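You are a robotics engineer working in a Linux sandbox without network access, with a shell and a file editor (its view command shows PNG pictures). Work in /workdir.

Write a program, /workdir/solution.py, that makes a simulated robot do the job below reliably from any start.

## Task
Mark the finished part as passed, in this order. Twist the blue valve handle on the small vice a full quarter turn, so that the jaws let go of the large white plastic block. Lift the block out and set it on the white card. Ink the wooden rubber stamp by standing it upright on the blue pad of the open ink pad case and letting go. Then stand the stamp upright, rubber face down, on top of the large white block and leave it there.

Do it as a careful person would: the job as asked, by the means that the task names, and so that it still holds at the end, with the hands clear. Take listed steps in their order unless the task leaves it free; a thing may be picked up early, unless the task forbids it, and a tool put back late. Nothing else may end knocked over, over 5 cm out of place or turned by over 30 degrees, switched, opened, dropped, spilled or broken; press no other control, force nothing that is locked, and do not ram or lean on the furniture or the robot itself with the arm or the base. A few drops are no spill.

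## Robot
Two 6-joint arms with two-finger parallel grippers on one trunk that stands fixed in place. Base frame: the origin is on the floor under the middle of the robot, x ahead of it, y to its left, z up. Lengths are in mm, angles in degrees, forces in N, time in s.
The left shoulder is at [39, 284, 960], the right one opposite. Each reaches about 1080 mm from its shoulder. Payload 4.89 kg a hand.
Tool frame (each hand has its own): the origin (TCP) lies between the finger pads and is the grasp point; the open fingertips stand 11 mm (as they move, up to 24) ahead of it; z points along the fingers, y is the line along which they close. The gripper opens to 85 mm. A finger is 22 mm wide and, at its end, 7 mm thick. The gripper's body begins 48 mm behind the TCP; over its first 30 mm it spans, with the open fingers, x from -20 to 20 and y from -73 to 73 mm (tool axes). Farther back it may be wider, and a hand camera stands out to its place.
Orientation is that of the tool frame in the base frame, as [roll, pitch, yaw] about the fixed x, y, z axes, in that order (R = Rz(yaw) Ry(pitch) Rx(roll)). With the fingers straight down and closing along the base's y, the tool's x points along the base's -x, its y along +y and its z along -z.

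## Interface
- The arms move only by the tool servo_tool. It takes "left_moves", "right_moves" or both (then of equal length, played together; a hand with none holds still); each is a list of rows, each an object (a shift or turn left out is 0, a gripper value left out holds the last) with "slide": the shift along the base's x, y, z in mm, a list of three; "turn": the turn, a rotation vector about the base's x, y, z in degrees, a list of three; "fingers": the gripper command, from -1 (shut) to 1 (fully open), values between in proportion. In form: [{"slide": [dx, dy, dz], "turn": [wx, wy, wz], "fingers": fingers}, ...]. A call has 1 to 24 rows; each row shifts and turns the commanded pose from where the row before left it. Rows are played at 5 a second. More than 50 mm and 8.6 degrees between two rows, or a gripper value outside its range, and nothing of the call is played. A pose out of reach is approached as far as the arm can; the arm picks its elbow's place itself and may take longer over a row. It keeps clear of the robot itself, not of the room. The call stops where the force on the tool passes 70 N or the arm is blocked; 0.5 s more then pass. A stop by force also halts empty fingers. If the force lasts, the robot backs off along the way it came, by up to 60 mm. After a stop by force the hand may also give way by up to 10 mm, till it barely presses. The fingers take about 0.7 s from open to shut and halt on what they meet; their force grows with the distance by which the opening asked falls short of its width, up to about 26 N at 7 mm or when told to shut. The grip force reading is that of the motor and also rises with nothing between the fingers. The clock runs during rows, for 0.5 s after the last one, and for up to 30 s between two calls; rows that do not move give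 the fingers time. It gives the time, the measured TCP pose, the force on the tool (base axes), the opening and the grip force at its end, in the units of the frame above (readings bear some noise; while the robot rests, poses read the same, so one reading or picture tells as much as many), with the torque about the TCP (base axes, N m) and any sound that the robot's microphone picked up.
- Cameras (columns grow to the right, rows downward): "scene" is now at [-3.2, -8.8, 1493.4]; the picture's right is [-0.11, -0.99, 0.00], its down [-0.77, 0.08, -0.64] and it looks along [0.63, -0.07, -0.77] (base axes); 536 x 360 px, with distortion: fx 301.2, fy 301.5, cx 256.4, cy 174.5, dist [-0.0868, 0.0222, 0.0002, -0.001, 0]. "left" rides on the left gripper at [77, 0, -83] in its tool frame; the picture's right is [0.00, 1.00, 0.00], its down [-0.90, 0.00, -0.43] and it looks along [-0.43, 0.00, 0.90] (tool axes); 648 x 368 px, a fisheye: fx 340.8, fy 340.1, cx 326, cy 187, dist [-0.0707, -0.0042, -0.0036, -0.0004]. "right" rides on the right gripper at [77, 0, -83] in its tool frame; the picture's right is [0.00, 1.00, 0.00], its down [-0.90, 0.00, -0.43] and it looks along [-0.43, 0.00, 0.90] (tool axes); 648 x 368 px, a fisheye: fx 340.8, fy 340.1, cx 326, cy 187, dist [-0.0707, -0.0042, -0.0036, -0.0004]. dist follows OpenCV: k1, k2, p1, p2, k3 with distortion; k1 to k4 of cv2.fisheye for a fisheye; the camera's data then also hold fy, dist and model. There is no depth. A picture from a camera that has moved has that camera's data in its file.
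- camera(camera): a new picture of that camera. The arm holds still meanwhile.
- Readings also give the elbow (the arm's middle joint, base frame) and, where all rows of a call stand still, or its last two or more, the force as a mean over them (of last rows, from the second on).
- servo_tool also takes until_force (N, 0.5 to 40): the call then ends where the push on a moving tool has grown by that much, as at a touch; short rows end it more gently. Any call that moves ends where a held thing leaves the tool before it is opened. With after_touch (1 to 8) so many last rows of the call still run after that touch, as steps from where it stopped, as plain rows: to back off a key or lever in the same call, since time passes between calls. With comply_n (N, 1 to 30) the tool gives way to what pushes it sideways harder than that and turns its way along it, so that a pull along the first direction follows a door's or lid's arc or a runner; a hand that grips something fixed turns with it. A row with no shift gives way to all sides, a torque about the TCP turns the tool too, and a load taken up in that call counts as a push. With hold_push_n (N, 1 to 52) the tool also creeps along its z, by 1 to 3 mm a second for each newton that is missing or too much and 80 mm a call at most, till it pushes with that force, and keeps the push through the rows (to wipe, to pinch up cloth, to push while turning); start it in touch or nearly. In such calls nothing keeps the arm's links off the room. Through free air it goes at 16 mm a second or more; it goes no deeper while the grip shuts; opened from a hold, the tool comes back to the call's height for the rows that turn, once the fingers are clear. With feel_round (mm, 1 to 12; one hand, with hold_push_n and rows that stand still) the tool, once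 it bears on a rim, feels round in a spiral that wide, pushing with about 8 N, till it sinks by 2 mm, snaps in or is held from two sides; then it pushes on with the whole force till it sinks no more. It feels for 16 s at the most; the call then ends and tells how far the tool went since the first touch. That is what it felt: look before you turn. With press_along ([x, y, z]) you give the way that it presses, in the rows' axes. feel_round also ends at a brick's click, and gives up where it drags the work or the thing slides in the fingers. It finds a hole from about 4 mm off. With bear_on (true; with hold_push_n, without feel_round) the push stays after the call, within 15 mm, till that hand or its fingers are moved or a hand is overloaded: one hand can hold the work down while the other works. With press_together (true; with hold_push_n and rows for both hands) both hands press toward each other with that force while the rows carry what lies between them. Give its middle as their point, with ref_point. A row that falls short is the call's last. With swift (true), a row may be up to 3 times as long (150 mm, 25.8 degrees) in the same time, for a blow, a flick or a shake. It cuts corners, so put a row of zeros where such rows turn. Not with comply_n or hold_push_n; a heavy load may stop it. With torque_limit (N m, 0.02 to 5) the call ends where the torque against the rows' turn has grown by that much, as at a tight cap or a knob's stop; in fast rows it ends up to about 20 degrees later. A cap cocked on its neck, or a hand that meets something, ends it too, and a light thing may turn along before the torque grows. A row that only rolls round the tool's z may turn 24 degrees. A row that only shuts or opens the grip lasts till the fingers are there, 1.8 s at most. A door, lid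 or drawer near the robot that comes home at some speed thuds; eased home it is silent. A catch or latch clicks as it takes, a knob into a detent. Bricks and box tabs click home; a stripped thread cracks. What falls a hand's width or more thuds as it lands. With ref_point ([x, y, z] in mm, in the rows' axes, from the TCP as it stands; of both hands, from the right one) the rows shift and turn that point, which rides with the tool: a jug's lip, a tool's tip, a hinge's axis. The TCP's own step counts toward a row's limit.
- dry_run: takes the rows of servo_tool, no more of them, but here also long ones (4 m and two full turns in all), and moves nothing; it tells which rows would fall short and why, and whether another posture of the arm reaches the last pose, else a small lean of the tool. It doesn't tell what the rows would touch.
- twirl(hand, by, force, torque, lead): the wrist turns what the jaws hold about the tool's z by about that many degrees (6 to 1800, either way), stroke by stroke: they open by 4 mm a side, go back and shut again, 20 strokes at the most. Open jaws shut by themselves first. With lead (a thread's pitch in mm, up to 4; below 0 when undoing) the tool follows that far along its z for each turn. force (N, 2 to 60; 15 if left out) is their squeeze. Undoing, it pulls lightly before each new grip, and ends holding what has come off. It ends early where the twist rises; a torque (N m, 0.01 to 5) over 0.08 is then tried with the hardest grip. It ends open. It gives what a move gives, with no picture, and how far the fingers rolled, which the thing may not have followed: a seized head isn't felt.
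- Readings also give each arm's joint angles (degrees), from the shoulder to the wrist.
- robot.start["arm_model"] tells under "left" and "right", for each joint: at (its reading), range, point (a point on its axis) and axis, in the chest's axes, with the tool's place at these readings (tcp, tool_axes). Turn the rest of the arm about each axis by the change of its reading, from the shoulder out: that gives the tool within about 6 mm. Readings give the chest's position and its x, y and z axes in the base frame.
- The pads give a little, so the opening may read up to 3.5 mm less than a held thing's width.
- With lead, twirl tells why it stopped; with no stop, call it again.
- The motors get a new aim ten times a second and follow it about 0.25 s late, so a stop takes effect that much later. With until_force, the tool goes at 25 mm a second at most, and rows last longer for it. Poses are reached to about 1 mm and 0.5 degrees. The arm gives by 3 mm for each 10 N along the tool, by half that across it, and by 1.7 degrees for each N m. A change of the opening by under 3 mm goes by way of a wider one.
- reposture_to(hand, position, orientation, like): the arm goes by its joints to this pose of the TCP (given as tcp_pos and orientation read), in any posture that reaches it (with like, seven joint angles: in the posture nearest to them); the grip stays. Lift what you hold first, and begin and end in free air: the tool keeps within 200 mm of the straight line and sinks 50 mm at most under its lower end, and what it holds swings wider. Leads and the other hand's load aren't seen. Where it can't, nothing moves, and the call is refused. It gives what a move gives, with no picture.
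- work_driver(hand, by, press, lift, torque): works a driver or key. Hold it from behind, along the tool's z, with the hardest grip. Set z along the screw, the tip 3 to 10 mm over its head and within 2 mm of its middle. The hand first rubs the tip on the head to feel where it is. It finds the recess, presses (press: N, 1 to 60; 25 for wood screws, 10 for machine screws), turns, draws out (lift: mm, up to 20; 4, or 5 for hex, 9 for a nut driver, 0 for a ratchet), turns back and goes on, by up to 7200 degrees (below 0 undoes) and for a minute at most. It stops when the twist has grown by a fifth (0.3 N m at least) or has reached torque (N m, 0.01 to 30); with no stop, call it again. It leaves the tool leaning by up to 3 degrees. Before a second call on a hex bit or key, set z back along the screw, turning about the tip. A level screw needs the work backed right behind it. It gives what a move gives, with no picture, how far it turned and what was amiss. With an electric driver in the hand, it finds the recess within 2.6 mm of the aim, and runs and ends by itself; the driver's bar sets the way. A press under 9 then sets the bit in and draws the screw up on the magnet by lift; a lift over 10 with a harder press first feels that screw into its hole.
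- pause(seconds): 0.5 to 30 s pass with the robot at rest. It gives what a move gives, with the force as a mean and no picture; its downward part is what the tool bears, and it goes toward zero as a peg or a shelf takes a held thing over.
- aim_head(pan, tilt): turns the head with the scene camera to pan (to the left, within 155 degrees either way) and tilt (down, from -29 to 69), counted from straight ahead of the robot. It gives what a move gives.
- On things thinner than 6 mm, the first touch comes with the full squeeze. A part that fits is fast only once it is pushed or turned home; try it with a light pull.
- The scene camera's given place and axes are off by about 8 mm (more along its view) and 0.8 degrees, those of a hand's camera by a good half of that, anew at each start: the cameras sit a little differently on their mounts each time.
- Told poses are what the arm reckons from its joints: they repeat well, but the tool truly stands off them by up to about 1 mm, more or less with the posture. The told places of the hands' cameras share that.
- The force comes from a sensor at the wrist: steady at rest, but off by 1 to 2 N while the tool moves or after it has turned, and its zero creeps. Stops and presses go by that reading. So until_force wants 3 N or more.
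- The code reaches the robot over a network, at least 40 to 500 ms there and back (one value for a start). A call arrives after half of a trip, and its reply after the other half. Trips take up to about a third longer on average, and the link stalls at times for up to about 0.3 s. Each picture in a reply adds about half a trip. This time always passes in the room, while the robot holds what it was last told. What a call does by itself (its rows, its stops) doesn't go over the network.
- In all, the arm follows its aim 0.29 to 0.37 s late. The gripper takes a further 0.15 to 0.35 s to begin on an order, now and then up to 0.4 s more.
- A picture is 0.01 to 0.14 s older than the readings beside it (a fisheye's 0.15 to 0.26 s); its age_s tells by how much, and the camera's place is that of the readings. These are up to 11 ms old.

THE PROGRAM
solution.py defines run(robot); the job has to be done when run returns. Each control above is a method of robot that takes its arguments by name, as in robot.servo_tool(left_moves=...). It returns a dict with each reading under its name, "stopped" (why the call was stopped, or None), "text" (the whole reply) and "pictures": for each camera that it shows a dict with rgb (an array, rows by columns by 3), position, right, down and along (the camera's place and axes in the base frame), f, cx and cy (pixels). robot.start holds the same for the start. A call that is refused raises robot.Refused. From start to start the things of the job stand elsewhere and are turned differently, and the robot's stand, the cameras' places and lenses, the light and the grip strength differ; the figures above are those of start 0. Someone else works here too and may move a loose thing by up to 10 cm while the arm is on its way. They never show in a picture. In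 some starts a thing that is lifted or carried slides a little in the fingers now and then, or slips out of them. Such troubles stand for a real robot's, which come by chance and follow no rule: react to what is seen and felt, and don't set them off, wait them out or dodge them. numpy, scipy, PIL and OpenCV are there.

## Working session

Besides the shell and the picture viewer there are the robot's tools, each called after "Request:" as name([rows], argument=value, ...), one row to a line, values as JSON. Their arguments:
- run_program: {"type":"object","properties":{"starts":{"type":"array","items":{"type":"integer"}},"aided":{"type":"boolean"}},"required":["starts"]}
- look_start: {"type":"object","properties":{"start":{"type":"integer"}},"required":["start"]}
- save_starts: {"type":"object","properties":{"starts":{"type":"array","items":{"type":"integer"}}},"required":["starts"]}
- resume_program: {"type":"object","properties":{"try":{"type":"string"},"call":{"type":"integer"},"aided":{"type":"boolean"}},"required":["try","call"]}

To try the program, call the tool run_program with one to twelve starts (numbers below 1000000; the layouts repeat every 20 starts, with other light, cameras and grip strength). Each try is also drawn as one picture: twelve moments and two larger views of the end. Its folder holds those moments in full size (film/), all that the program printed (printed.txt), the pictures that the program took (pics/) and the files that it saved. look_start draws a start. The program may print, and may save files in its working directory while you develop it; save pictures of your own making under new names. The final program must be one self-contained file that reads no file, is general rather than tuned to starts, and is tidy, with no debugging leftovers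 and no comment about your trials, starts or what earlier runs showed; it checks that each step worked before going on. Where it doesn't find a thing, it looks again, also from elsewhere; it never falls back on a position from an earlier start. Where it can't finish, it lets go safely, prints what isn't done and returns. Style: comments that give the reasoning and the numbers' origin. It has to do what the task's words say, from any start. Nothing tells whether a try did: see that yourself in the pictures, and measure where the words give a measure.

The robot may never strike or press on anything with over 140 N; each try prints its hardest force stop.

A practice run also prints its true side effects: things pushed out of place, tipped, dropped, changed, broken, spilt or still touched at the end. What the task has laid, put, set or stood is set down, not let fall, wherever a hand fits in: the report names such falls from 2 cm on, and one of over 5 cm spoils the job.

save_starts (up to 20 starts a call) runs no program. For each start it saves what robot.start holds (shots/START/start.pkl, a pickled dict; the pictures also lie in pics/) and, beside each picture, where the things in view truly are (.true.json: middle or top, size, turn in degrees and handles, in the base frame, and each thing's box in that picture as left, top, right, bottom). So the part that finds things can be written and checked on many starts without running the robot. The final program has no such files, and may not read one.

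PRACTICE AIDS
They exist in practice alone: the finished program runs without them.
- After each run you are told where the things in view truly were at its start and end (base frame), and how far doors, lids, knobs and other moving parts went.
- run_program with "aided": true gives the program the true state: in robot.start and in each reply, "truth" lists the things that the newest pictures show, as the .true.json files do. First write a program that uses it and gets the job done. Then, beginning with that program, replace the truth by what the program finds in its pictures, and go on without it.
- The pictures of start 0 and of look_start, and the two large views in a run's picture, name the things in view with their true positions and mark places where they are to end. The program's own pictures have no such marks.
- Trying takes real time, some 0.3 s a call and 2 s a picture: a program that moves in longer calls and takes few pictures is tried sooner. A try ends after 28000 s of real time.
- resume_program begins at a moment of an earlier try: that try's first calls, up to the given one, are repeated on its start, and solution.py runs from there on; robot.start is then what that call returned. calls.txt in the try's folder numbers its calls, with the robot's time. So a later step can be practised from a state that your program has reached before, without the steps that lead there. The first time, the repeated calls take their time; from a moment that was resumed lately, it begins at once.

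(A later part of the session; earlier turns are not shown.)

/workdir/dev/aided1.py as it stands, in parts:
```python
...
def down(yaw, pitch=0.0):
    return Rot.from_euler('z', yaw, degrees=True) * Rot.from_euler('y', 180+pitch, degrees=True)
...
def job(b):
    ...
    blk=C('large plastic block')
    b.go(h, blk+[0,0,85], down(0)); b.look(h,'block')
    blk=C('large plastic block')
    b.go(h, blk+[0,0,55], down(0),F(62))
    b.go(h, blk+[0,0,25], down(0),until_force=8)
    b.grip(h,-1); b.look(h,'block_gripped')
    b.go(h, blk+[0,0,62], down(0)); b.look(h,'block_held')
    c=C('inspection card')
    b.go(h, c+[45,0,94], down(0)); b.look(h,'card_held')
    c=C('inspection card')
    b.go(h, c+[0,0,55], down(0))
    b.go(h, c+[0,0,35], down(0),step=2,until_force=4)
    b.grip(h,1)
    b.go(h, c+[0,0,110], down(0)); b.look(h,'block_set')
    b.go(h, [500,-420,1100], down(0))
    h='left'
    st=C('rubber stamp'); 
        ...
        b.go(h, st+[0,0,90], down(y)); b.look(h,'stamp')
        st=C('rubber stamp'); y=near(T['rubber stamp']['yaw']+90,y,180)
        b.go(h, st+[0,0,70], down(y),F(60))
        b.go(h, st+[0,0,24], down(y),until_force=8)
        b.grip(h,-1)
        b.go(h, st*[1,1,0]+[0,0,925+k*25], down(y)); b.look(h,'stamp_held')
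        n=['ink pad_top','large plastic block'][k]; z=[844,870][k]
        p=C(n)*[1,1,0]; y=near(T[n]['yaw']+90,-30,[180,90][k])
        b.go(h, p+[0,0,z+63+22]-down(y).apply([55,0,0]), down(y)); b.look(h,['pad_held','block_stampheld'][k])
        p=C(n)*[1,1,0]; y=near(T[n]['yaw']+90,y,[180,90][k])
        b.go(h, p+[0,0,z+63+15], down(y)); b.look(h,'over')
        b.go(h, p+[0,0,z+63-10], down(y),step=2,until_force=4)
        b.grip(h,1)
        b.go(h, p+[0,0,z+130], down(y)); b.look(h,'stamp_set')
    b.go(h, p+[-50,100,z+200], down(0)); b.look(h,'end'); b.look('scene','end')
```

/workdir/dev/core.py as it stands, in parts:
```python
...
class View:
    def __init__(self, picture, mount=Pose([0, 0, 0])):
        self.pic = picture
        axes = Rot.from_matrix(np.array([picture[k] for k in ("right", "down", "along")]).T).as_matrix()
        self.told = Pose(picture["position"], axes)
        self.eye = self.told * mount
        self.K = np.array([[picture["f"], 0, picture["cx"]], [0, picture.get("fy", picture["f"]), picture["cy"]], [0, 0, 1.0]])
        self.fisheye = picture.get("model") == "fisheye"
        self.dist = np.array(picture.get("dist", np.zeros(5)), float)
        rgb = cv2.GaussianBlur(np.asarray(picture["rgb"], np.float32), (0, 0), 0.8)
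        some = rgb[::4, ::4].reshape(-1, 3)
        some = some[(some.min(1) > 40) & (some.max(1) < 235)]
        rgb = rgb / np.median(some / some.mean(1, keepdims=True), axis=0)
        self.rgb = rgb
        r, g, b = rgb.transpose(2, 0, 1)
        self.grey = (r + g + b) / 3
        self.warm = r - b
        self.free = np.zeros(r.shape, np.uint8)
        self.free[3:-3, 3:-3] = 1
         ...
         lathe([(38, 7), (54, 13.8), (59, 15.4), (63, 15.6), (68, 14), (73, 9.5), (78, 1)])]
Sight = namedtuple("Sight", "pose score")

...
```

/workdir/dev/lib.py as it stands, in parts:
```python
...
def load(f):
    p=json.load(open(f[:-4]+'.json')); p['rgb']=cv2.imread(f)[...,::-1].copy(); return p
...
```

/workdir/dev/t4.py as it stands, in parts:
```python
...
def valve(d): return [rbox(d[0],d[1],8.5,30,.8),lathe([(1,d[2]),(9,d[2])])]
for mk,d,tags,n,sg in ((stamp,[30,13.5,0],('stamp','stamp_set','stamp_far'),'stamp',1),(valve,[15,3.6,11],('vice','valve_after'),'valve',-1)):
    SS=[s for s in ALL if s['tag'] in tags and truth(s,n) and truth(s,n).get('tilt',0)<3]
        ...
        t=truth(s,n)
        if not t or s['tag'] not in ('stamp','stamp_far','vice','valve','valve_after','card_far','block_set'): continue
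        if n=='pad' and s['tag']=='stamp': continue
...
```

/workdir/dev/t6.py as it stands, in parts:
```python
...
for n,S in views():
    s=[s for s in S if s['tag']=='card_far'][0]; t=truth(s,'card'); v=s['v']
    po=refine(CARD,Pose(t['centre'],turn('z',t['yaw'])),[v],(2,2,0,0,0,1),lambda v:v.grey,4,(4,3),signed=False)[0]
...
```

```bash
cd /workdir && cat > solution.py <<'EOF'
"""Mark the finished part as passed: open the vice, block onto the card, ink the stamp, stamp the block.

Things are found by fitting their known shapes to the hand cameras' pictures, after each camera has
been calibrated on its own fingers. Every step ends with a look at its result. A step that went wrong
(a thing was moved, missed or slipped out) is taken up again from what is then seen.

Lengths are in mm, angles in degrees, forces in N; places are in the base frame unless said otherwise.
"""
from collections import namedtuple

import cv2
import numpy as np
from scipy.spatial.transform import Rotation

# --------------------------------------------------------------------------------------------------
# Geometry
# --------------------------------------------------------------------------------------------------

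UP = np.array([0.0, 0.0, 1.0])


def turn(axis, degrees):
    return Rotation.from_euler(axis, degrees, degrees=True).as_matrix()


def spin(vector):
    return Rotation.from_rotvec(vector, degrees=True).as_matrix()


def spin_between(before, after):
    return Rotation.from_matrix(after @ before.T).as_rotvec(degrees=True)


def unit(v):
    return v / (np.linalg.norm(v, axis=-1, keepdims=True) + 1e-12)


def wrap(angle, period=360):
    return (angle + period / 2) % period - period / 2


class Pose:
    """A frame with origin p and axes R. Calling it maps its own points to the outer frame."""

    def __init__(self, p=(0, 0, 0), R=np.eye(3)):
        self.p, self.R = np.array(p, float), np.array(R, float)

    def __call__(self, points):
        return np.asarray(points, float) @ self.R.T + self.p

    def __mul__(self, inner):
        return Pose(self(inner.p), self.R @ inner.R)

    def inv(self):
        return Pose(-self.p @ self.R, self.R.T)

    def moved(self, shift, vector=(0, 0, 0)):
        return Pose(self.p + shift, spin(vector) @ self.R)

    def at_height(self, z):
        return Pose([*self.p[:2], z], self.R)

    def distance(self, other):
        return np.linalg.norm(self.p - other.p)

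    @property
    def yaw(self):
        return np.degrees(np.arctan2(self.R[1, 0], self.R[0, 0]))

    @property
    def tilt(self):
        return np.degrees(np.arccos(np.clip(self.R[2, 2], -1, 1)))


def flat(p, yaw=0.0):
    return Pose(p, turn("z", yaw))


def hand_down(p, yaw=0.0, lean=0.0):
    """A tool pose with the fingers down. At yaw 0 the camera is on the robot's side; a positive lean
    points the fingers away from the camera's side, which lowers the camera."""
    return Pose(p, turn("z", yaw) @ turn("y", 180 - lean))


def grid(x, y, z):
    """All combinations of the given coordinates; with two of each, the corners of a box."""
    return np.stack(np.meshgrid(x, y, z, indexing="ij"), -1).reshape(-1, 3).astype(float)


def lathe(profile):
    """Points on a body turned about z, from (height, radius) pairs."""
    a = np.radians(np.arange(0, 360, 15))
    return np.vstack([np.c_[r * np.cos(a), r * np.sin(a), np.full(len(a), z)] for z, r in profile])


# --------------------------------------------------------------------------------------------------
# The cell's things, as measured. A shape is a list of convex parts, each given by its points.
# --------------------------------------------------------------------------------------------------

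BENCH = 830.0                # height of the bench top
PAD_TOP = BENCH + 14         # the blue pad; the rim of its case is 2 mm higher
VICE_BED = BENCH + 12        # what the block stands on in the vice; the jaws are 20 mm higher
VALVE_FOOT = BENCH + 36      # top of the valve's black body
BLOCK = 40.0                 # edge of the large block, whose origin is its middle

# Valve handle: a blade along x on a round hub, origin at the foot of its axis.
VALVE = [grid((-15.2, 15.2), (-3.6, 3.6), (9, 30)), lathe([(1, 11.7), (9, 11.7)])]
BLADE_WIDTH = 8.0
PAD = [grid((-50, 50), (-31, 31), (0,))]
CARD_HALF = np.array([63.5, 38.0])
CARD = [grid((-1, 1), (-1, 1), (0,)) * [*CARD_HALF, 0]]
# Stamp: wooden base, neck and pear-shaped knob, origin in the middle of the rubber face.
STAMP = [np.vstack([grid((-30.3, 30.3), (-13, 13), (4.3, 17.7)), grid((-29.2, 29.2), (-11.7, 11.7), (3, 19))]),
         lathe([(19, 8.5), (38, 7)]),
         lathe([(38, 7), (54, 13.8), (59, 15.4), (63, 15.6), (68, 14), (73, 9.5), (78, 1)])]
KNOB = np.array([0.0, 0.0, 62.0])    # middle of the knob's widest part
KNOB_WIDTH = 31.0

# The dark inner faces of the fully open fingers in the tool frame, as the hand camera sees them.
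FINGER_FACES = [np.array([[x, y, z] for x, z in
                          ((-10.4, -28.3), (13.1, -28.3), (13.1, 4), (8.5, 10.2), (-8, 10.2), (-10.4, 8))])
                for y in (-42.6, 42.6)]


def cube(half=BLOCK / 2):
    return [grid((-half, half), (-half, half), (-half, half))]


def block_faces(pose, view):
    """The faces of the block that the camera sees. White on white, it shows by the edges between them."""
    corners = cube(BLOCK / 2 - 0.4)[0]      # its edges are slightly rounded
    eye = pose.inv()(view.eye.p)
    return [corners[corners[:, i] * eye[i] > 0] for i in range(3)
            if abs(eye[i]) - BLOCK / 2 > 0.08 * np.linalg.norm(eye)]


def fingertip(gap):
    """How far the tips stand ahead of the TCP: they swing on 57 mm links, from 24 (shut) to 11 (open)."""
    return 24 - 57 + np.sqrt(57 ** 2 - (gap / 2 - 6) ** 2)


def finger_parts(gap):
    """The fingers and their linkages, which hide part of the hand camera's picture."""
    tip, parts = fingertip(gap), []
    for side in ([1, -1, 1], [1, 1, 1]):
        parts.append(grid((-12, 12), (gap / 2, gap / 2 + 15), (tip - 45, tip)) * side)
        parts.append(np.vstack([grid((-20, 20), (gap / 2, gap / 2 + 34), (tip - 39,)),
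                                grid((-20, 20), (0, 73), (-60,))]) * side)
    return parts


def in_workspace(p):
    """Roughly the part of the room that a hand can reach from above; nothing is sought beyond it."""
    return 330 < p[0] < 1050 and -450 < p[1] < 750


# --------------------------------------------------------------------------------------------------
# Pictures, and fitting shapes to them
# --------------------------------------------------------------------------------------------------

Sight = namedtuple("Sight", "pose score")     # score: 0 (nothing like it) to 1 (a perfect match)
SURE = 0.68                                   # good enough to act on
LIKELY = 0.5                                  # good enough to go and have a closer look

# How far a fit may stray from its first guess: shifts along and turns about x, y and z.
LEVEL = (10, 10, 0, 0, 0, 15)
TUMBLED = (10, 10, 10, 12, 12, 15)


def best(sights):
    return max(sights, key=lambda sight: sight.score, default=Sight(None, 0.0))


def sample(image, pixels, how=cv2.INTER_LINEAR):
    pixels = np.asarray(pixels, np.float32)
    return cv2.remap(image, pixels.reshape(len(pixels), -1, 2), None, how).reshape(pixels.shape[:-1])


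def disc(size):
    return cv2.getStructuringElement(cv2.MORPH_ELLIPSE, (int(size) | 1,) * 2)


class View:
    """One picture with its camera. The mount is where the camera truly is, seen from its told place."""

    def __init__(self, picture, mount=Pose()):
        axes = np.array([picture[key] for key in ("right", "down", "along")]).T
        self.told = Pose(picture["position"], Rotation.from_matrix(axes).as_matrix())
        self.eye = self.told * mount
        self.f = picture["f"]
        self.K = np.array([[self.f, 0, picture["cx"]], [0, picture.get("fy", self.f), picture["cy"]], [0, 0, 1]])
        self.fisheye = picture.get("model") == "fisheye"
        self.dist = np.array(picture.get("dist", np.zeros(5)), float)

        # Most of any picture is grey steel and floor, so its median hue is the camera's colour cast.
        rgb = cv2.GaussianBlur(np.asarray(picture["rgb"], np.float32), (0, 0), 0.8)
        tones = rgb[::4, ::4].reshape(-1, 3)
        tones = np.vstack([tones[(tones.min(1) > 40) & (tones.max(1) < 235)], np.ones((1, 3), np.float32)])
        rgb /= np.median(tones / tones.mean(1, keepdims=True), axis=0)
        r, g, b = cv2.split(rgb)
        self.grey = (r + g + b) / 3
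        self.warm = r - b
        # Red and blue differ by 0.2 to 0.4 of their sum on the wood and on the blue things, and hardly
        # at all on steel. On the wood green lies about halfway between them, unlike on brass or red keys.
        vivid = abs(r - b) > 0.14 * (r + b + 20)
        self.blue = vivid & (b > r) & (g - r < 0.55 * (b - r))
        self.wood = vivid & (r > b) & (abs(g - b - 0.45 * (r - b)) < 0.17 * (r - b) + 1)

        # The pixels that show the room: not the border, nor the black beyond a fisheye's circle.
        rows, columns = np.indices(r.shape)
        lit = np.hypot(columns - picture["cx"], rows - picture["cy"]) < (0.98 * self.f if self.fisheye else np.inf)
        self.free = np.pad(lit[3:-3, 3:-3], 3).astype(np.uint8)

    def project(self, points):
        x, y, z = self.eye.inv()(points).T
        k = self.dist
        if self.fisheye:
            r = np.hypot(x, y) + 1e-9
            angle = np.minimum(np.arctan2(r, z), 1.5)
            gain = angle * np.polyval([*k[::-1], 1], angle ** 2) / r
            u, v = x * gain, y * gain
        else:
            x, y = x / np.maximum(z, 1), y / np.maximum(z, 1)
            rr = x * x + y * y
            gain = np.polyval([k[4], k[1], k[0], 1], rr)
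            u = x * gain + 2 * k[2] * x * y + k[3] * (rr + 2 * x * x)
            v = y * gain + 2 * k[3] * x * y + k[2] * (rr + 2 * y * y)
        return np.stack([u, v], -1) * self.K.diagonal()[:2] + self.K[:2, 2]

    def on_level(self, pixels, z):
        """Where the rays through these pixels meet the height z."""
        lens = cv2.fisheye if self.fisheye else cv2
        slopes = lens.undistortPoints(np.array(pixels, float).reshape(-1, 1, 2), self.K, self.dist)[:, 0]
        rays = np.c_[slopes, np.ones(len(slopes))] @ self.eye.R.T
        return self.eye.p + rays * (z - self.eye.p[2]) / np.minimum(rays[:, 2:], -1e-3)

    def pixels_per_mm(self, z):
        return self.f / (self.eye.p[2] - z)

    def shows(self, pixels):
        return sample(self.free, pixels, cv2.INTER_NEAREST) > 0

    def cover(self, shape, pose):
        """The pixels that a shape would fill."""
        mask = np.zeros_like(self.free)
        for part in shape:
            points = outline([part], pose, self)[0]
            if len(points) > 2:
                cv2.fillPoly(mask, [np.round(self.project(points) * 8).astype(np.int32)], 1, shift=3)
        return mask

    def hide(self, shape, pose):
        """Leave out the pixels of something that stands in front of what is sought."""
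        self.free = self.free & ~cv2.dilate(self.cover(shape, pose), disc(9))


def outline(shape, pose, view, inner=False):
    """Points, about 4 px apart, and their tangents along the shape's outline as the camera sees it.
    With inner, the edges between its parts are kept too."""
    parts = [pose(part) for part in shape]
    ahead = unit(np.vstack(parts).mean(0) - view.eye.p)
    across = unit(np.cross(view.eye.R[:, 1], ahead))
    axes = np.array([across, np.cross(ahead, across), ahead]).T

    def drawn(points):       # in a pinhole picture aimed at the shape, where convex parts stay convex
        q = (points - view.eye.p) @ axes
        return q[:, :2] / np.maximum(q[:, 2:], 1.0) * view.f

    hulls = [part[cv2.convexHull(drawn(part).astype(np.float32), returnPoints=False)[:, 0]] for part in parts]
    hulls = [np.vstack([hull, hull[:1]]) for hull in hulls]
    points, tangents = [], []
    for hull in hulls:
        length = np.r_[0, np.cumsum(np.linalg.norm(np.diff(drawn(hull), axis=0), axis=1))]
        marks = np.arange(2, length[-1], max(4, length[-1] / 500))
        p = np.stack([np.interp(marks, length, coordinate) for coordinate in hull.T], -1)
        keep = np.ones(len(p), bool)
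        for other in hulls:
            if other is not hull and not inner:
                sides = unit(np.diff(drawn(other), axis=0))
                off = drawn(p)[:, None] - drawn(other)[:-1]
                keep &= (sides[:, 0] * off[..., 1] - sides[:, 1] * off[..., 0]).min(1) < -2
        points.append(p[keep])
        tangents.append(unit(np.diff(hull, axis=0))[np.searchsorted(length, marks) - 1][keep])
    return np.vstack(points), np.vstack(tangents)


# How a thing's edges show: the image to look in; whether the thing is the brighter side there; the
# least slope (levels a px) that counts as an edge; and over how many px along it the grain is averaged.
Edges = namedtuple("Edges", "image signed floor smooth")
WOOD_EDGES = Edges(lambda view: view.warm, True, 1.5, 3)
BLUE_EDGES = Edges(lambda view: -view.warm, True, 1.5, 3)
WHITE_EDGES = Edges(lambda view: view.grey, False, 0.7, 8)
FINGER_EDGES = Edges(lambda view: -40 * np.log(view.grey + 30), True, 0.8, 3)


def find_edges(view, edges, points, tangents, reach):
    """Search reach px to either side of each outline point for the picture's edge. Gives the points'
    pixels, their outward normals, the edge's offset along these, and a weight (0 where there is none)."""
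    pixels = view.project(points)
    along = unit(view.project(points + 0.1 * tangents) - pixels)
    outward = along[:, ::-1] * [1, -1]
    steps = np.arange(-reach - 2, reach + 3)
    patch = (pixels[:, None, None] + outward[:, None, None] * steps[:, None, None]
             + along[:, None, None] * np.arange(-edges.smooth, edges.smooth + 1)[:, None])
    profile = sample(edges.image(view), patch).mean(2)
    slope = (profile[:, :-2] - profile[:, 2:]) / 2
    slope = slope if edges.signed else abs(slope)
    before, here, after = slope[:, :-2], slope[:, 1:-1], slope[:, 2:]
    # Strength levels off, so that a faint edge close by can win against a harsh one farther off.
    strength = np.where((here > before) & (here >= after) & (here > edges.floor),
                        here / (abs(here) + 4 * edges.floor), 0)
    pick = (strength * np.exp(-0.3 * (steps[2:-2] / reach) ** 2)).argmax(1)
    before, here, after, strength = (a[np.arange(len(pick)), pick] for a in (before, here, after, strength))
    offset = pick - reach + np.clip((after - before) / (2 * (2 * here - before - after) + 1e-6), -0.5, 0.5)
    return pixels, outward, offset, strength * view.shows(pixels)


def refine(shape, pose, views, edges, slack, reaches):
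    """Pull a shape's outline onto the pictures' edges by robust least squares, once for each reach.
    Gives the pose, the share of the visible outline that lies on an edge, and the share that is visible."""
    slack, strayed = np.array(slack, float), np.zeros(6)
    for reach in reaches:
        rows, offsets, weights, visible = [], [], [], []
        for view in views:
            parts = shape(pose, view) if callable(shape) else shape
            points, tangents = outline(parts, pose, view, inner=callable(shape))
            if len(points):
                pixels, outward, offset, weight = find_edges(view, edges, points, tangents, reach)
                motions = [*np.eye(3), *(np.radians(np.cross(axis, points - pose.p)) for axis in np.eye(3))]
                rows.append(np.stack([((view.project(points + 0.1 * motion) - pixels) * outward).sum(1) / 0.1
                                      for motion in motions], -1))
                offsets.append(offset)
                weights.append(weight)
                visible.extend(view.shows(pixels))
        if sum(visible) < 6:
            return pose, 0.0, 0.0
        J, offset, weight = np.vstack(rows) * slack, np.concatenate(offsets), np.concatenate(weights)
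        step = np.zeros(6)
        for scale in np.geomspace(reach, reach / 4, 6):
            w = weight / (1 + ((offset - J @ step) / scale) ** 2) ** 2
            step = np.linalg.solve((J.T * w) @ J + np.eye(6), (J.T * w) @ offset - strayed)
        strayed += step
        pose = pose.moved(*(step * slack).reshape(2, 3))
    on_edge = (abs(offset - J @ step) < 1.5) & (weight > 0)
    return pose, on_edge.sum() / sum(visible), np.mean(visible)


def find_mount(pictures, tool):
    """Where a hand camera truly sits. It can be over 10 mm off its told place, but its own open fingers
    are always in view and of known shape, which fixes it to about 1 mm where the hand works."""
    # The fingers are dark in every picture; whatever lies behind them is bright in at least one.
    view = View(dict(pictures[-1], rgb=np.max([picture["rgb"] for picture in pictures], axis=0)))
    dark = FINGER_EDGES.image(view)
    points, tangents = (a[::2] for a in outline(FINGER_FACES, tool, view))
    outward = find_edges(view, FINGER_EDGES, points, tangents, 1)[1]
    shifts = grid(range(-12, 13), range(-12, 13), range(-24, 25, 2)) @ view.told.R.T
    pixels = view.project((shifts[:, None] + points).reshape(-1, 3)).reshape(len(shifts), -1, 2)
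    contrast = np.clip(sample(dark, pixels - 3 * outward) - sample(dark, pixels + 3 * outward), -15, 15)
    guess = view.told.moved(shifts[contrast.mean(1).argmax()])
    faces = [(view.told.inv() * tool)(face) for face in FINGER_FACES]
    pose, support, _ = refine(faces, guess, [view], FINGER_EDGES, (4, 4, 8, 0.1, 0.1, 0.3), (4, 3, 3))
    return Sight(pose.inv() * view.told, support)


# --------------------------------------------------------------------------------------------------
# Finding the coloured things: a patch of the right colour and size, then the shape's outline on it
# --------------------------------------------------------------------------------------------------

def patches(view, mask, z, least, most):
    """The mask's patches that would have an area between least and most (mm^2) at the height z."""
    count, labels, stats, middles = cv2.connectedComponentsWithStats(mask & view.free)
    for i in range(1, count):
        place, beside, below = view.on_level(middles[i] + [[0, 0], [1, 0], [0, 1]], z)
        size = stats[i, cv2.CC_STAT_AREA]
        area = size * np.linalg.norm(np.cross(beside - place, below - place))
        if size >= 15 and least < area < most and in_workspace(place):
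            yield (labels == i).astype(np.uint8)


def middle_of(mask):
    moments = cv2.moments(mask, True)
    return np.array([moments["m10"], moments["m01"]]) / max(moments["m00"], 1)


def overlap(view, shape, pose, patch):
    cover = view.cover(shape, pose) & view.free
    return cv2.countNonZero(cover & patch) / max(cv2.countNonZero(cover | patch), 1)


def guesses_on(view, shape, patch, stances, count):
    """Of the stances (axes, height), each centred on the patch, those that cover it best."""
    guesses, middle = [], middle_of(patch)
    for R, z in stances:
        bulk = R @ np.vstack(shape).mean(0)
        goal = view.on_level(middle, z + bulk[2])[0]
        guess = Pose(goal - bulk, R)
        cover = view.cover(shape, guess) & view.free
        if cover.any():
            guesses.append(guess.moved(goal - view.on_level(middle_of(cover), z + bulk[2])[0]))
    return sorted(guesses, key=lambda guess: -overlap(view, shape, guess, patch))[:count]


def fit_patch(views, shape, edges, patch, guesses, slack):
    """The best fit to a patch of the last view, rated by its edges and by the area that it shares."""
    reaches = [max(2, int(np.sqrt(cv2.countNonZero(patch)) * share)) for share in (0.12, 0.08, 0.05, 0.04)]
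    sights = []
    for guess in guesses:
        pose, support, visible = refine(shape, guess, views, edges, slack, reaches)
        sights.append(Sight(pose, (support + overlap(views[-1], shape, pose, patch)) / 2 * min(1, visible + 0.4)))
    return best(sights)


def find_valve(view):
    # The blue air hoses are under 6.5 mm thick, the blade is thicker.
    mask = cv2.morphologyEx(view.blue * view.free, cv2.MORPH_OPEN, disc(6.5 * view.pixels_per_mm(VALVE_FOOT)))
    stances = [(turn("z", yaw), VALVE_FOOT) for yaw in range(0, 180, 20)]
    return best(fit_patch([view], VALVE, BLUE_EDGES, patch, guesses_on(view, VALVE, patch, stances, 3), LEVEL)
                for patch in patches(view, mask, VALVE_FOOT + 15, 300, 2500))


def find_pad(view):
    mask = cv2.morphologyEx(view.blue * view.free, cv2.MORPH_OPEN, disc(3))
    stances = [(turn("z", yaw), PAD_TOP) for yaw in range(0, 180, 12)]
    return best(fit_patch([view], PAD, BLUE_EDGES, patch, guesses_on(view, PAD, patch, stances, 3), LEVEL)
                for patch in patches(view, mask, PAD_TOP, 2000, 9000))


def stamp_patches(view, z=BENCH + 30):
    """Patches of wood. Once inked, the knob wears a blue ring some 5 mm wide, which is bridged here."""
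    mask = cv2.morphologyEx(view.wood * view.free, cv2.MORPH_OPEN, disc(3))
    mask = cv2.morphologyEx(mask, cv2.MORPH_CLOSE, disc(10 * view.pixels_per_mm(z)))
    return patches(view, mask, z, 700, 9000)


def find_stamp(views):
    """The stamp in the last view: standing on the bench, pad or block, or fallen over. Only one view
    is needed for the first; a fallen stamp may lie at any slant, which takes all the views to tell."""
    view, sights = views[-1], []
    standing = [(turn("z", yaw), z) for yaw in range(0, 180, 20) for z in (BENCH, PAD_TOP, BENCH + BLOCK)]
    # It lies on its knob and a long or a short side of its base, either end perhaps up on the pad's case.
    rests = [(turn("x", 88), 13), (turn("x", 73), 13), (turn("x", 88), 27), (turn("x", 102), 28), (turn("y", 108), 35)]
    fallen = [(turn("z", yaw) @ R, BENCH + z) for yaw in range(0, 360, 20) for R, z in rests]
    for patch in stamp_patches(view):
        sights.append(fit_patch([view], STAMP, WOOD_EDGES, patch, guesses_on(view, STAMP, patch, standing, 6), LEVEL))
        if sights[-1].score < 0.85:
            pose, score = fit_patch(views, STAMP, WOOD_EDGES, patch, guesses_on(view, STAMP, patch, fallen, 8), TUMBLED)
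            sights.append(Sight(pose, score - 0.05))     # with more freedom it must fit clearly better
    return best(sights)


def track_stamp(view, guesses, slack):
    """The stamp close to one of the guesses."""
    return best(fit_patch([view], STAMP, WOOD_EDGES, patch, guesses, slack)
                for patch in stamp_patches(view, guesses[0].p[2]) if overlap(view, STAMP, guesses[0], patch))


# --------------------------------------------------------------------------------------------------
# Finding the white things. Glare makes the steel as white as they are, so they are sought by their
# straight edges, and the card by its print, in a plan of the bench drawn from the picture.
# --------------------------------------------------------------------------------------------------

def search_plan(view, around, radius, grain, period, rate, count):
    """The level poses within radius of a point, and at its height, that rate best. The plan (grain mm
    a pixel) is turned in steps; rate(plan, known) maps how well the thing would fit square to it."""
    n = int(radius / grain)
    points = grid(range(-n, n + 1), range(-n, n + 1), (0,)) * grain + around
    pixels = view.project(points).reshape(2 * n + 1, -1, 2).transpose(1, 0, 2)
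    plan = cv2.GaussianBlur(sample(view.grey, pixels), (0, 0), 0.7)
    known = cv2.erode(view.shows(pixels).astype(np.float32), disc(5))
    found = []
    for yaw in range(0, period, 5):
        turning = cv2.getRotationMatrix2D((n, n), yaw, 1)
        score = rate(*(cv2.warpAffine(image, turning, image.shape) for image in (plan, known)))
        rows, columns = np.nonzero((score == cv2.dilate(score, np.ones((9, 9)))) & (score > score.max() - 0.15))
        for i in np.argsort(-score[rows, columns])[:2 * count]:
            place = flat(around, yaw)([(columns[i] - n) * grain, (rows[i] - n) * grain, 0])
            found.append(Sight(flat(place, yaw), score[rows[i], columns[i]]))
    poses = []
    for pose, _ in sorted(found, key=lambda sight: -sight.score):
        if len(poses) < count and in_workspace(pose.p) and all(pose.distance(p) > 4 * grain for p in poses):
            poses.append(pose)
    return poses


def mean_over(image, width, height, dx=0, dy=0):
    """For each pixel, the image's mean over a box whose middle lies (dx, dy) from it."""
    return np.roll(cv2.blur(image, (int(width) | 1, int(height) | 1)), (-round(dy), -round(dx)), (0, 1))


def rate_rectangle(plan, known, a, b):
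    """How well a plain, bright rectangle with half sides of a and b px fits at each pixel. What is
    hidden counts as middling."""
    def two_sides(plan, known, a, b):
        slope = abs(cv2.blur(np.gradient(plan, axis=1), (1, 9)))
        # An edge stands out from the slope beside it; the soft rim of a glare does not.
        sharp = np.maximum(slope - np.minimum(np.roll(slope, 3, 1), np.roll(slope, -3, 1)), 0)
        sharp *= slope >= cv2.dilate(slope, np.ones((1, 3)))
        edge = cv2.dilate(sharp / (sharp + 1.5), np.ones((1, 3))) * known + 0.3 * (1 - known)
        return mean_over(edge, 1, 2 * b, a) + mean_over(edge, 1, 2 * b, -a) - mean_over(edge, 2 * a - 8, 2 * b - 8)

    bright = np.clip((plan - 100) / 80, 0, 1) * known + 0.4 * (1 - known)
    return ((two_sides(plan, known, a, b) + two_sides(plan.T, known.T, b, a).T) / 4
            + 0.4 * mean_over(bright, 2 * a - 4, 2 * b - 4))


def rate_print(plan, known, grain):
    """How well the card's print fits at each pixel, from 0 to 1: a heading of 77 x 6 mm at (-15.5, 27)
    from the card's middle, with blank paper above it, behind it and all over the card's other half."""
    paper = cv2.morphologyEx(plan, cv2.MORPH_CLOSE, np.ones((int(12 / grain) | 1, 1)))
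    ink = np.clip(((paper - plan) / (paper + 1) - 0.03) / 0.06, 0, 1) * np.clip((paper - 90) / 40, 0, 1) * known
    heading, above, behind, half = (mean_over(ink, *np.array(area) / grain) for area in
                                    ((77, 4, -15.5, 27), (110, 1, 0, 35), (26, 4, 44, 27), (110, 30, 0, -14)))
    return np.clip(heading - above / 2 - behind / 2 - half, 0, 1)


def plainness(view, pose, x, y, z):
    """1 where a face (half sides x and y, at z) is bright and even, as paper and plastic are; else less."""
    pixels = view.project(pose(grid(np.linspace(-x, x, 15), np.linspace(-y, y, 15), (z,))))
    pixels = pixels[view.shows(pixels)]
    if len(pixels) < 40:
        return 0.0
    low, middle, high = np.percentile(sample(view.grey, pixels), [20, 50, 90])
    return np.clip((middle - 60) / 50, 0, 1) * np.clip(1.7 - 2.5 * (high - low) / (middle + 1), 0, 1)


def find_card(view, around, radius):
    def rate(plan, known):
        return rate_rectangle(plan, known, *np.round(CARD_HALF / 2)) + 0.6 * rate_print(plan, known, 2)

    sights = []
    for guess in search_plan(view, [*around[:2], BENCH], radius, 2, 360, rate, 4):
        pose, support, visible = refine(CARD, guess, [view], WHITE_EDGES, (3, 3, 0, 0, 0, 3), (5, 4, 4))
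        pixels = view.project(pose(grid(range(-64, 65), range(-44, 45), (0,)))).reshape(129, 89, 2).transpose(1, 0, 2)
        printed = rate_print(sample(view.grey, pixels), view.shows(pixels), 1)[43:46, 64].max()
        score = (support * min(1, visible + 0.3) + min(1, printed / 0.6)) / 2
        sights.append(Sight(pose, score * plainness(view, pose, *(CARD_HALF - 5), 0)))
    return best(sights)


def track_block(views, guesses, slack, reaches=(5, 4, 4)):
    """The block close to one of the guesses."""
    sights = []
    for guess in guesses:
        pose, support, visible = refine(block_faces, guess, views, WHITE_EDGES, slack, reaches)
        plain = np.mean([plainness(view, pose, 17, 17, BLOCK / 2) for view in views])
        sights.append(Sight(pose, support * min(1, visible + 0.3) * plain))
    return best(sights)


def find_block(views, around, radius):
    """The block, by its top face: on the bench, in the vice or, after a fall, askew on something."""
    def rate(plan, known):
        return rate_rectangle(plan, known, 13, 13)

    guesses = [top.moved(-BLOCK / 2 * UP) for view in views for z in (BENCH, VICE_BED, VICE_BED + 15)
               for top in search_plan(view, [*around[:2], z + BLOCK], radius, 1.5, 90, rate, 6)]
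    level = track_block(views, [guess for guess in guesses if guess.p[2] <= VICE_BED + BLOCK / 2], LEVEL)
    if len(views) < 2 or level.score > 0.85:
        return level
    pose, score = track_block(views, guesses, TUMBLED, (12, 9, 6, 4, 4))
    return best([level, Sight(pose, score - 0.08)])      # with more freedom it must fit clearly better
EOF
cat > dev/data.py <<'EOF'
import pickle,glob,sys,numpy as np,cv2
sys.path.insert(0,'/workdir')
from solution import *
Rot=Rotation
def tool(s):
    h=s['cam']; return Pose(s['read'][h+'_tcp_pos'],Rot.from_euler('xyz',s['read'][h+'_orientation'],degrees=True).as_matrix())
def truth(s,n):
    for t in s['truth']:
        if n in t['name'] and (n!='pad' or 'top' in t) and (n!='block' or 'large' in t['name']): return t
def runs(pat='runs/00[34]_*'):
    for d in sorted(glob.glob(pat)): yield d.split('start')[-1],pickle.load(open(d+'/shots.pkl','rb'))
def crop(rgb,view,pts,k=3,size=None,col=(0,0,255)):
    uv=view.project(pts); c=(uv.min(0)+uv.max(0))/2; w,h=size or (140,140)
    M=np.array([[k,0,-k*(c[0]-w/2)],[0,k,-k*(c[1]-h/2)]])
    im=cv2.warpAffine(np.ascontiguousarray(rgb[...,::-1]),M,(int(w*k),int(h*k)),flags=cv2.INTER_CUBIC)
    for u in uv@M[:,:2].T+M[:,2]: cv2.circle(im,(int(round(u[0])),int(round(u[1]))),1,col,-1)
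    return im
def sheet(ims,cols,f='dev/m.png'):
    ims=list(ims)
    while len(ims)%cols: ims.append(np.zeros_like(ims[0]))
    cv2.imwrite(f,np.vstack([np.hstack(ims[i:i+cols]) for i in range(0,len(ims),cols)]))
np.set_printoptions(precision=2,suppress=True,linewidth=160)
def views(pat='runs/00[34]_*'):
    for name,S in runs(pat):
        M={}
        for h in ('left','right'):
            SS=[s for s in S if s['cam']==h and s['read'][h+'_finger_gap']>84.9][:2]
            if SS: M[h]=find_mount([s['pic'] for s in SS],tool(SS[-1]))[0]
        M['scene']=Pose([0,0,0])
        for s in S:
            s['v']=View(s['pic'],M[s['cam']]); s['run']=name
            if s['cam']!='scene': s['v'].hide(finger_parts(s['read'][s['cam']+'_finger_gap']),tool(s))
        yield name,S
EOF
cat > dev/t5.py <<'EOF'
from data import *
import sys,time,collections
what=sys.argv[1]
ALL=[s for n,S in views() for s in S]
cfg=dict(valve=(lambda v,c:find_valve(v),15,180,('vice','valve','valve_after')),pad=(lambda v,c:find_pad(v),0,180,('pad_held',)),
 stamp=(lambda v,c:find_stamp([v]),39,180,('stamp_far','stamp','stamp_set')),card=(lambda v,c:find_card(v,c+[50,30,0],350),0,360,('card_far','card_held','block_set','block_stampheld')),
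 block=(lambda v,c:find_block([v],c+[20,-13,0],170),0,90,('vice','valve_after','block','block_set','block_stampheld')))[what]
f,dz,per,tags=cfg; R=collections.defaultdict(list); t0=time.time();n=0
for s in ALL:
    t=truth(s,what)
    if s['tag'] not in tags or not t: continue
    if s['run']=='6' and s['tag'] in('card_held','block_set','block_stampheld'): continue
    for o,shape,d in (('block',cube(),0),('stamp',STAMP,39)):
        u=truth(s,o)
        if o!=what and u and what!='stamp': s['v'].hide(shape,flat(np.array(u['centre'])-[0,0,d],u['yaw']))
    c=np.array(t.get('top',t.get('centre')))-[0,0,dz]; n+=1
    r=f(s['v'],c)
    if r.pose is None: R[s['tag']].append(f"{s['run']}:none"); continue
    e=np.linalg.norm(r.pose.p-c); a=(r.pose.yaw-t.get('yaw',-t.get('now',0))+per/2)%per-per/2
    txt=f"{r.score:.2f}"+(f"({s['run']}:{e:.0f}mm,{a:.0f},t{r.pose.tilt:.0f})" if e>3.5 or abs(a)>4 or r.pose.tilt>1 else '')
    if what in('card','block'):   # best false alarm with the thing blanked
        s['v'].hide(CARD if what=='card' else cube(),flat(c,t['yaw'])); txt+=f"/{f(s['v'],c).score:.2f}"
    R[s['tag']].append(txt.replace('0.','.'))
for k,v in R.items(): print(what,k,' '.join(v))
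print('s/call',(time.time()-t0)/n)
EOF
export OMP_NUM_THREADS=1; for w in stamp block; do python3 dev/t5.py $w; done > dev/o1 2>&1 & for w in card; do python3 dev/t5.py $w; done; wait; cat dev/o1
```

```text
card card_far .99/.00 .82/.66 .89/.42 .95(10:4mm,-0,t0)/.74 .98/.72 1.00/.44 .76(13:4mm,0,t0)/.54 1.00/.03 .92/.38 .85/.78 1.00/.33 .86/.42 .96/.00
card card_held .99/.41 .81/.47 .85/.39 .93/.24 .82/.23 .92/.37 .93/.44 .98/.39 .95/.38 .90/.53 .91(7:25mm,-0,t0)/.48 .99/.42
card block_set .98/.38 .83/.31 .97/.36 1.00/.61 .99/.46 .71/.41 .95/.76 1.00/.05 .97/.70 .82(5:160mm,69,t0)/.82 .91/.43 .63/.46
card block_stampheld .90/.42 .90/.40 .93/.30 .88/.25 .85/.34 .87/.40 .87(13:5mm,-0,t0)/.39 .98/.39 .93/.46 .80/.37 .66(7:205mm,125,t0)/.66 .83/.37
s/call 0.9938639961943334
stamp stamp_far .83 .97 .92 .93 .91 .89 .90 .98 .88(4:2mm,-4,t0) .86 .97 .98 .97
stamp stamp .97 .88 .83 .90 .98 .88 .94 .83 .79 .86 .87 .91 .85 .79 .95 .86 .98 .90 .49(5:211mm,-56,t92) .55(5:168mm,-47,t106) .92 .87 .98 .88 .95 .89
stamp stamp_set .92 .84 .91 .85 .89 .82 .88 .91 .86 .86 .92 .81 .76 .81 .89 .88 .91 .89 .89 .40(5:69mm,-88,t77) .89 .43(6:354mm,-13,t95) .90 .77 .82 .65
s/call 0.2281966392810528
block vice .85/.73 .85/.61 .87/.54 .83/.69 .88/.57 .82/.65 .78/.63 .89/.61 .79/.76 .89/.64 .86/.73 .86/.58 .86/.59
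block valve_after .85/.44 .82/.58 .92/.49 .93/.27 .90/.47 .87/.31 .93/.53 .89/.46 .90/.56 .91/.65 .89/.59 .88/.60 .91/.51
block block .91/.55 .94/.58 .95/.58 .97/.66 .98/.59 .97/.60 .93/.76 .90/.63 .96/.63 .88/.62 .96/.69 .95/.60 .97/.66
block block_set .86/.71 .83/.69 .89/.75 .89/.75 .96/.80 .90/.79 .95/.88 .90/.76 .79/.70 .80/.73 .82(7:13mm,-0,t0)/.77 .83/.70
block block_stampheld .83/.89 .95/.65 .95/.92 .80(10:33mm,-22,t0)/.90 .88/.86 .84/.74 .80/.64 .88/.91 .84/.80 .75/.74 .81(7:14mm,-4,t0)/.73 .84/.67
s/call 0.36964685197860475
```

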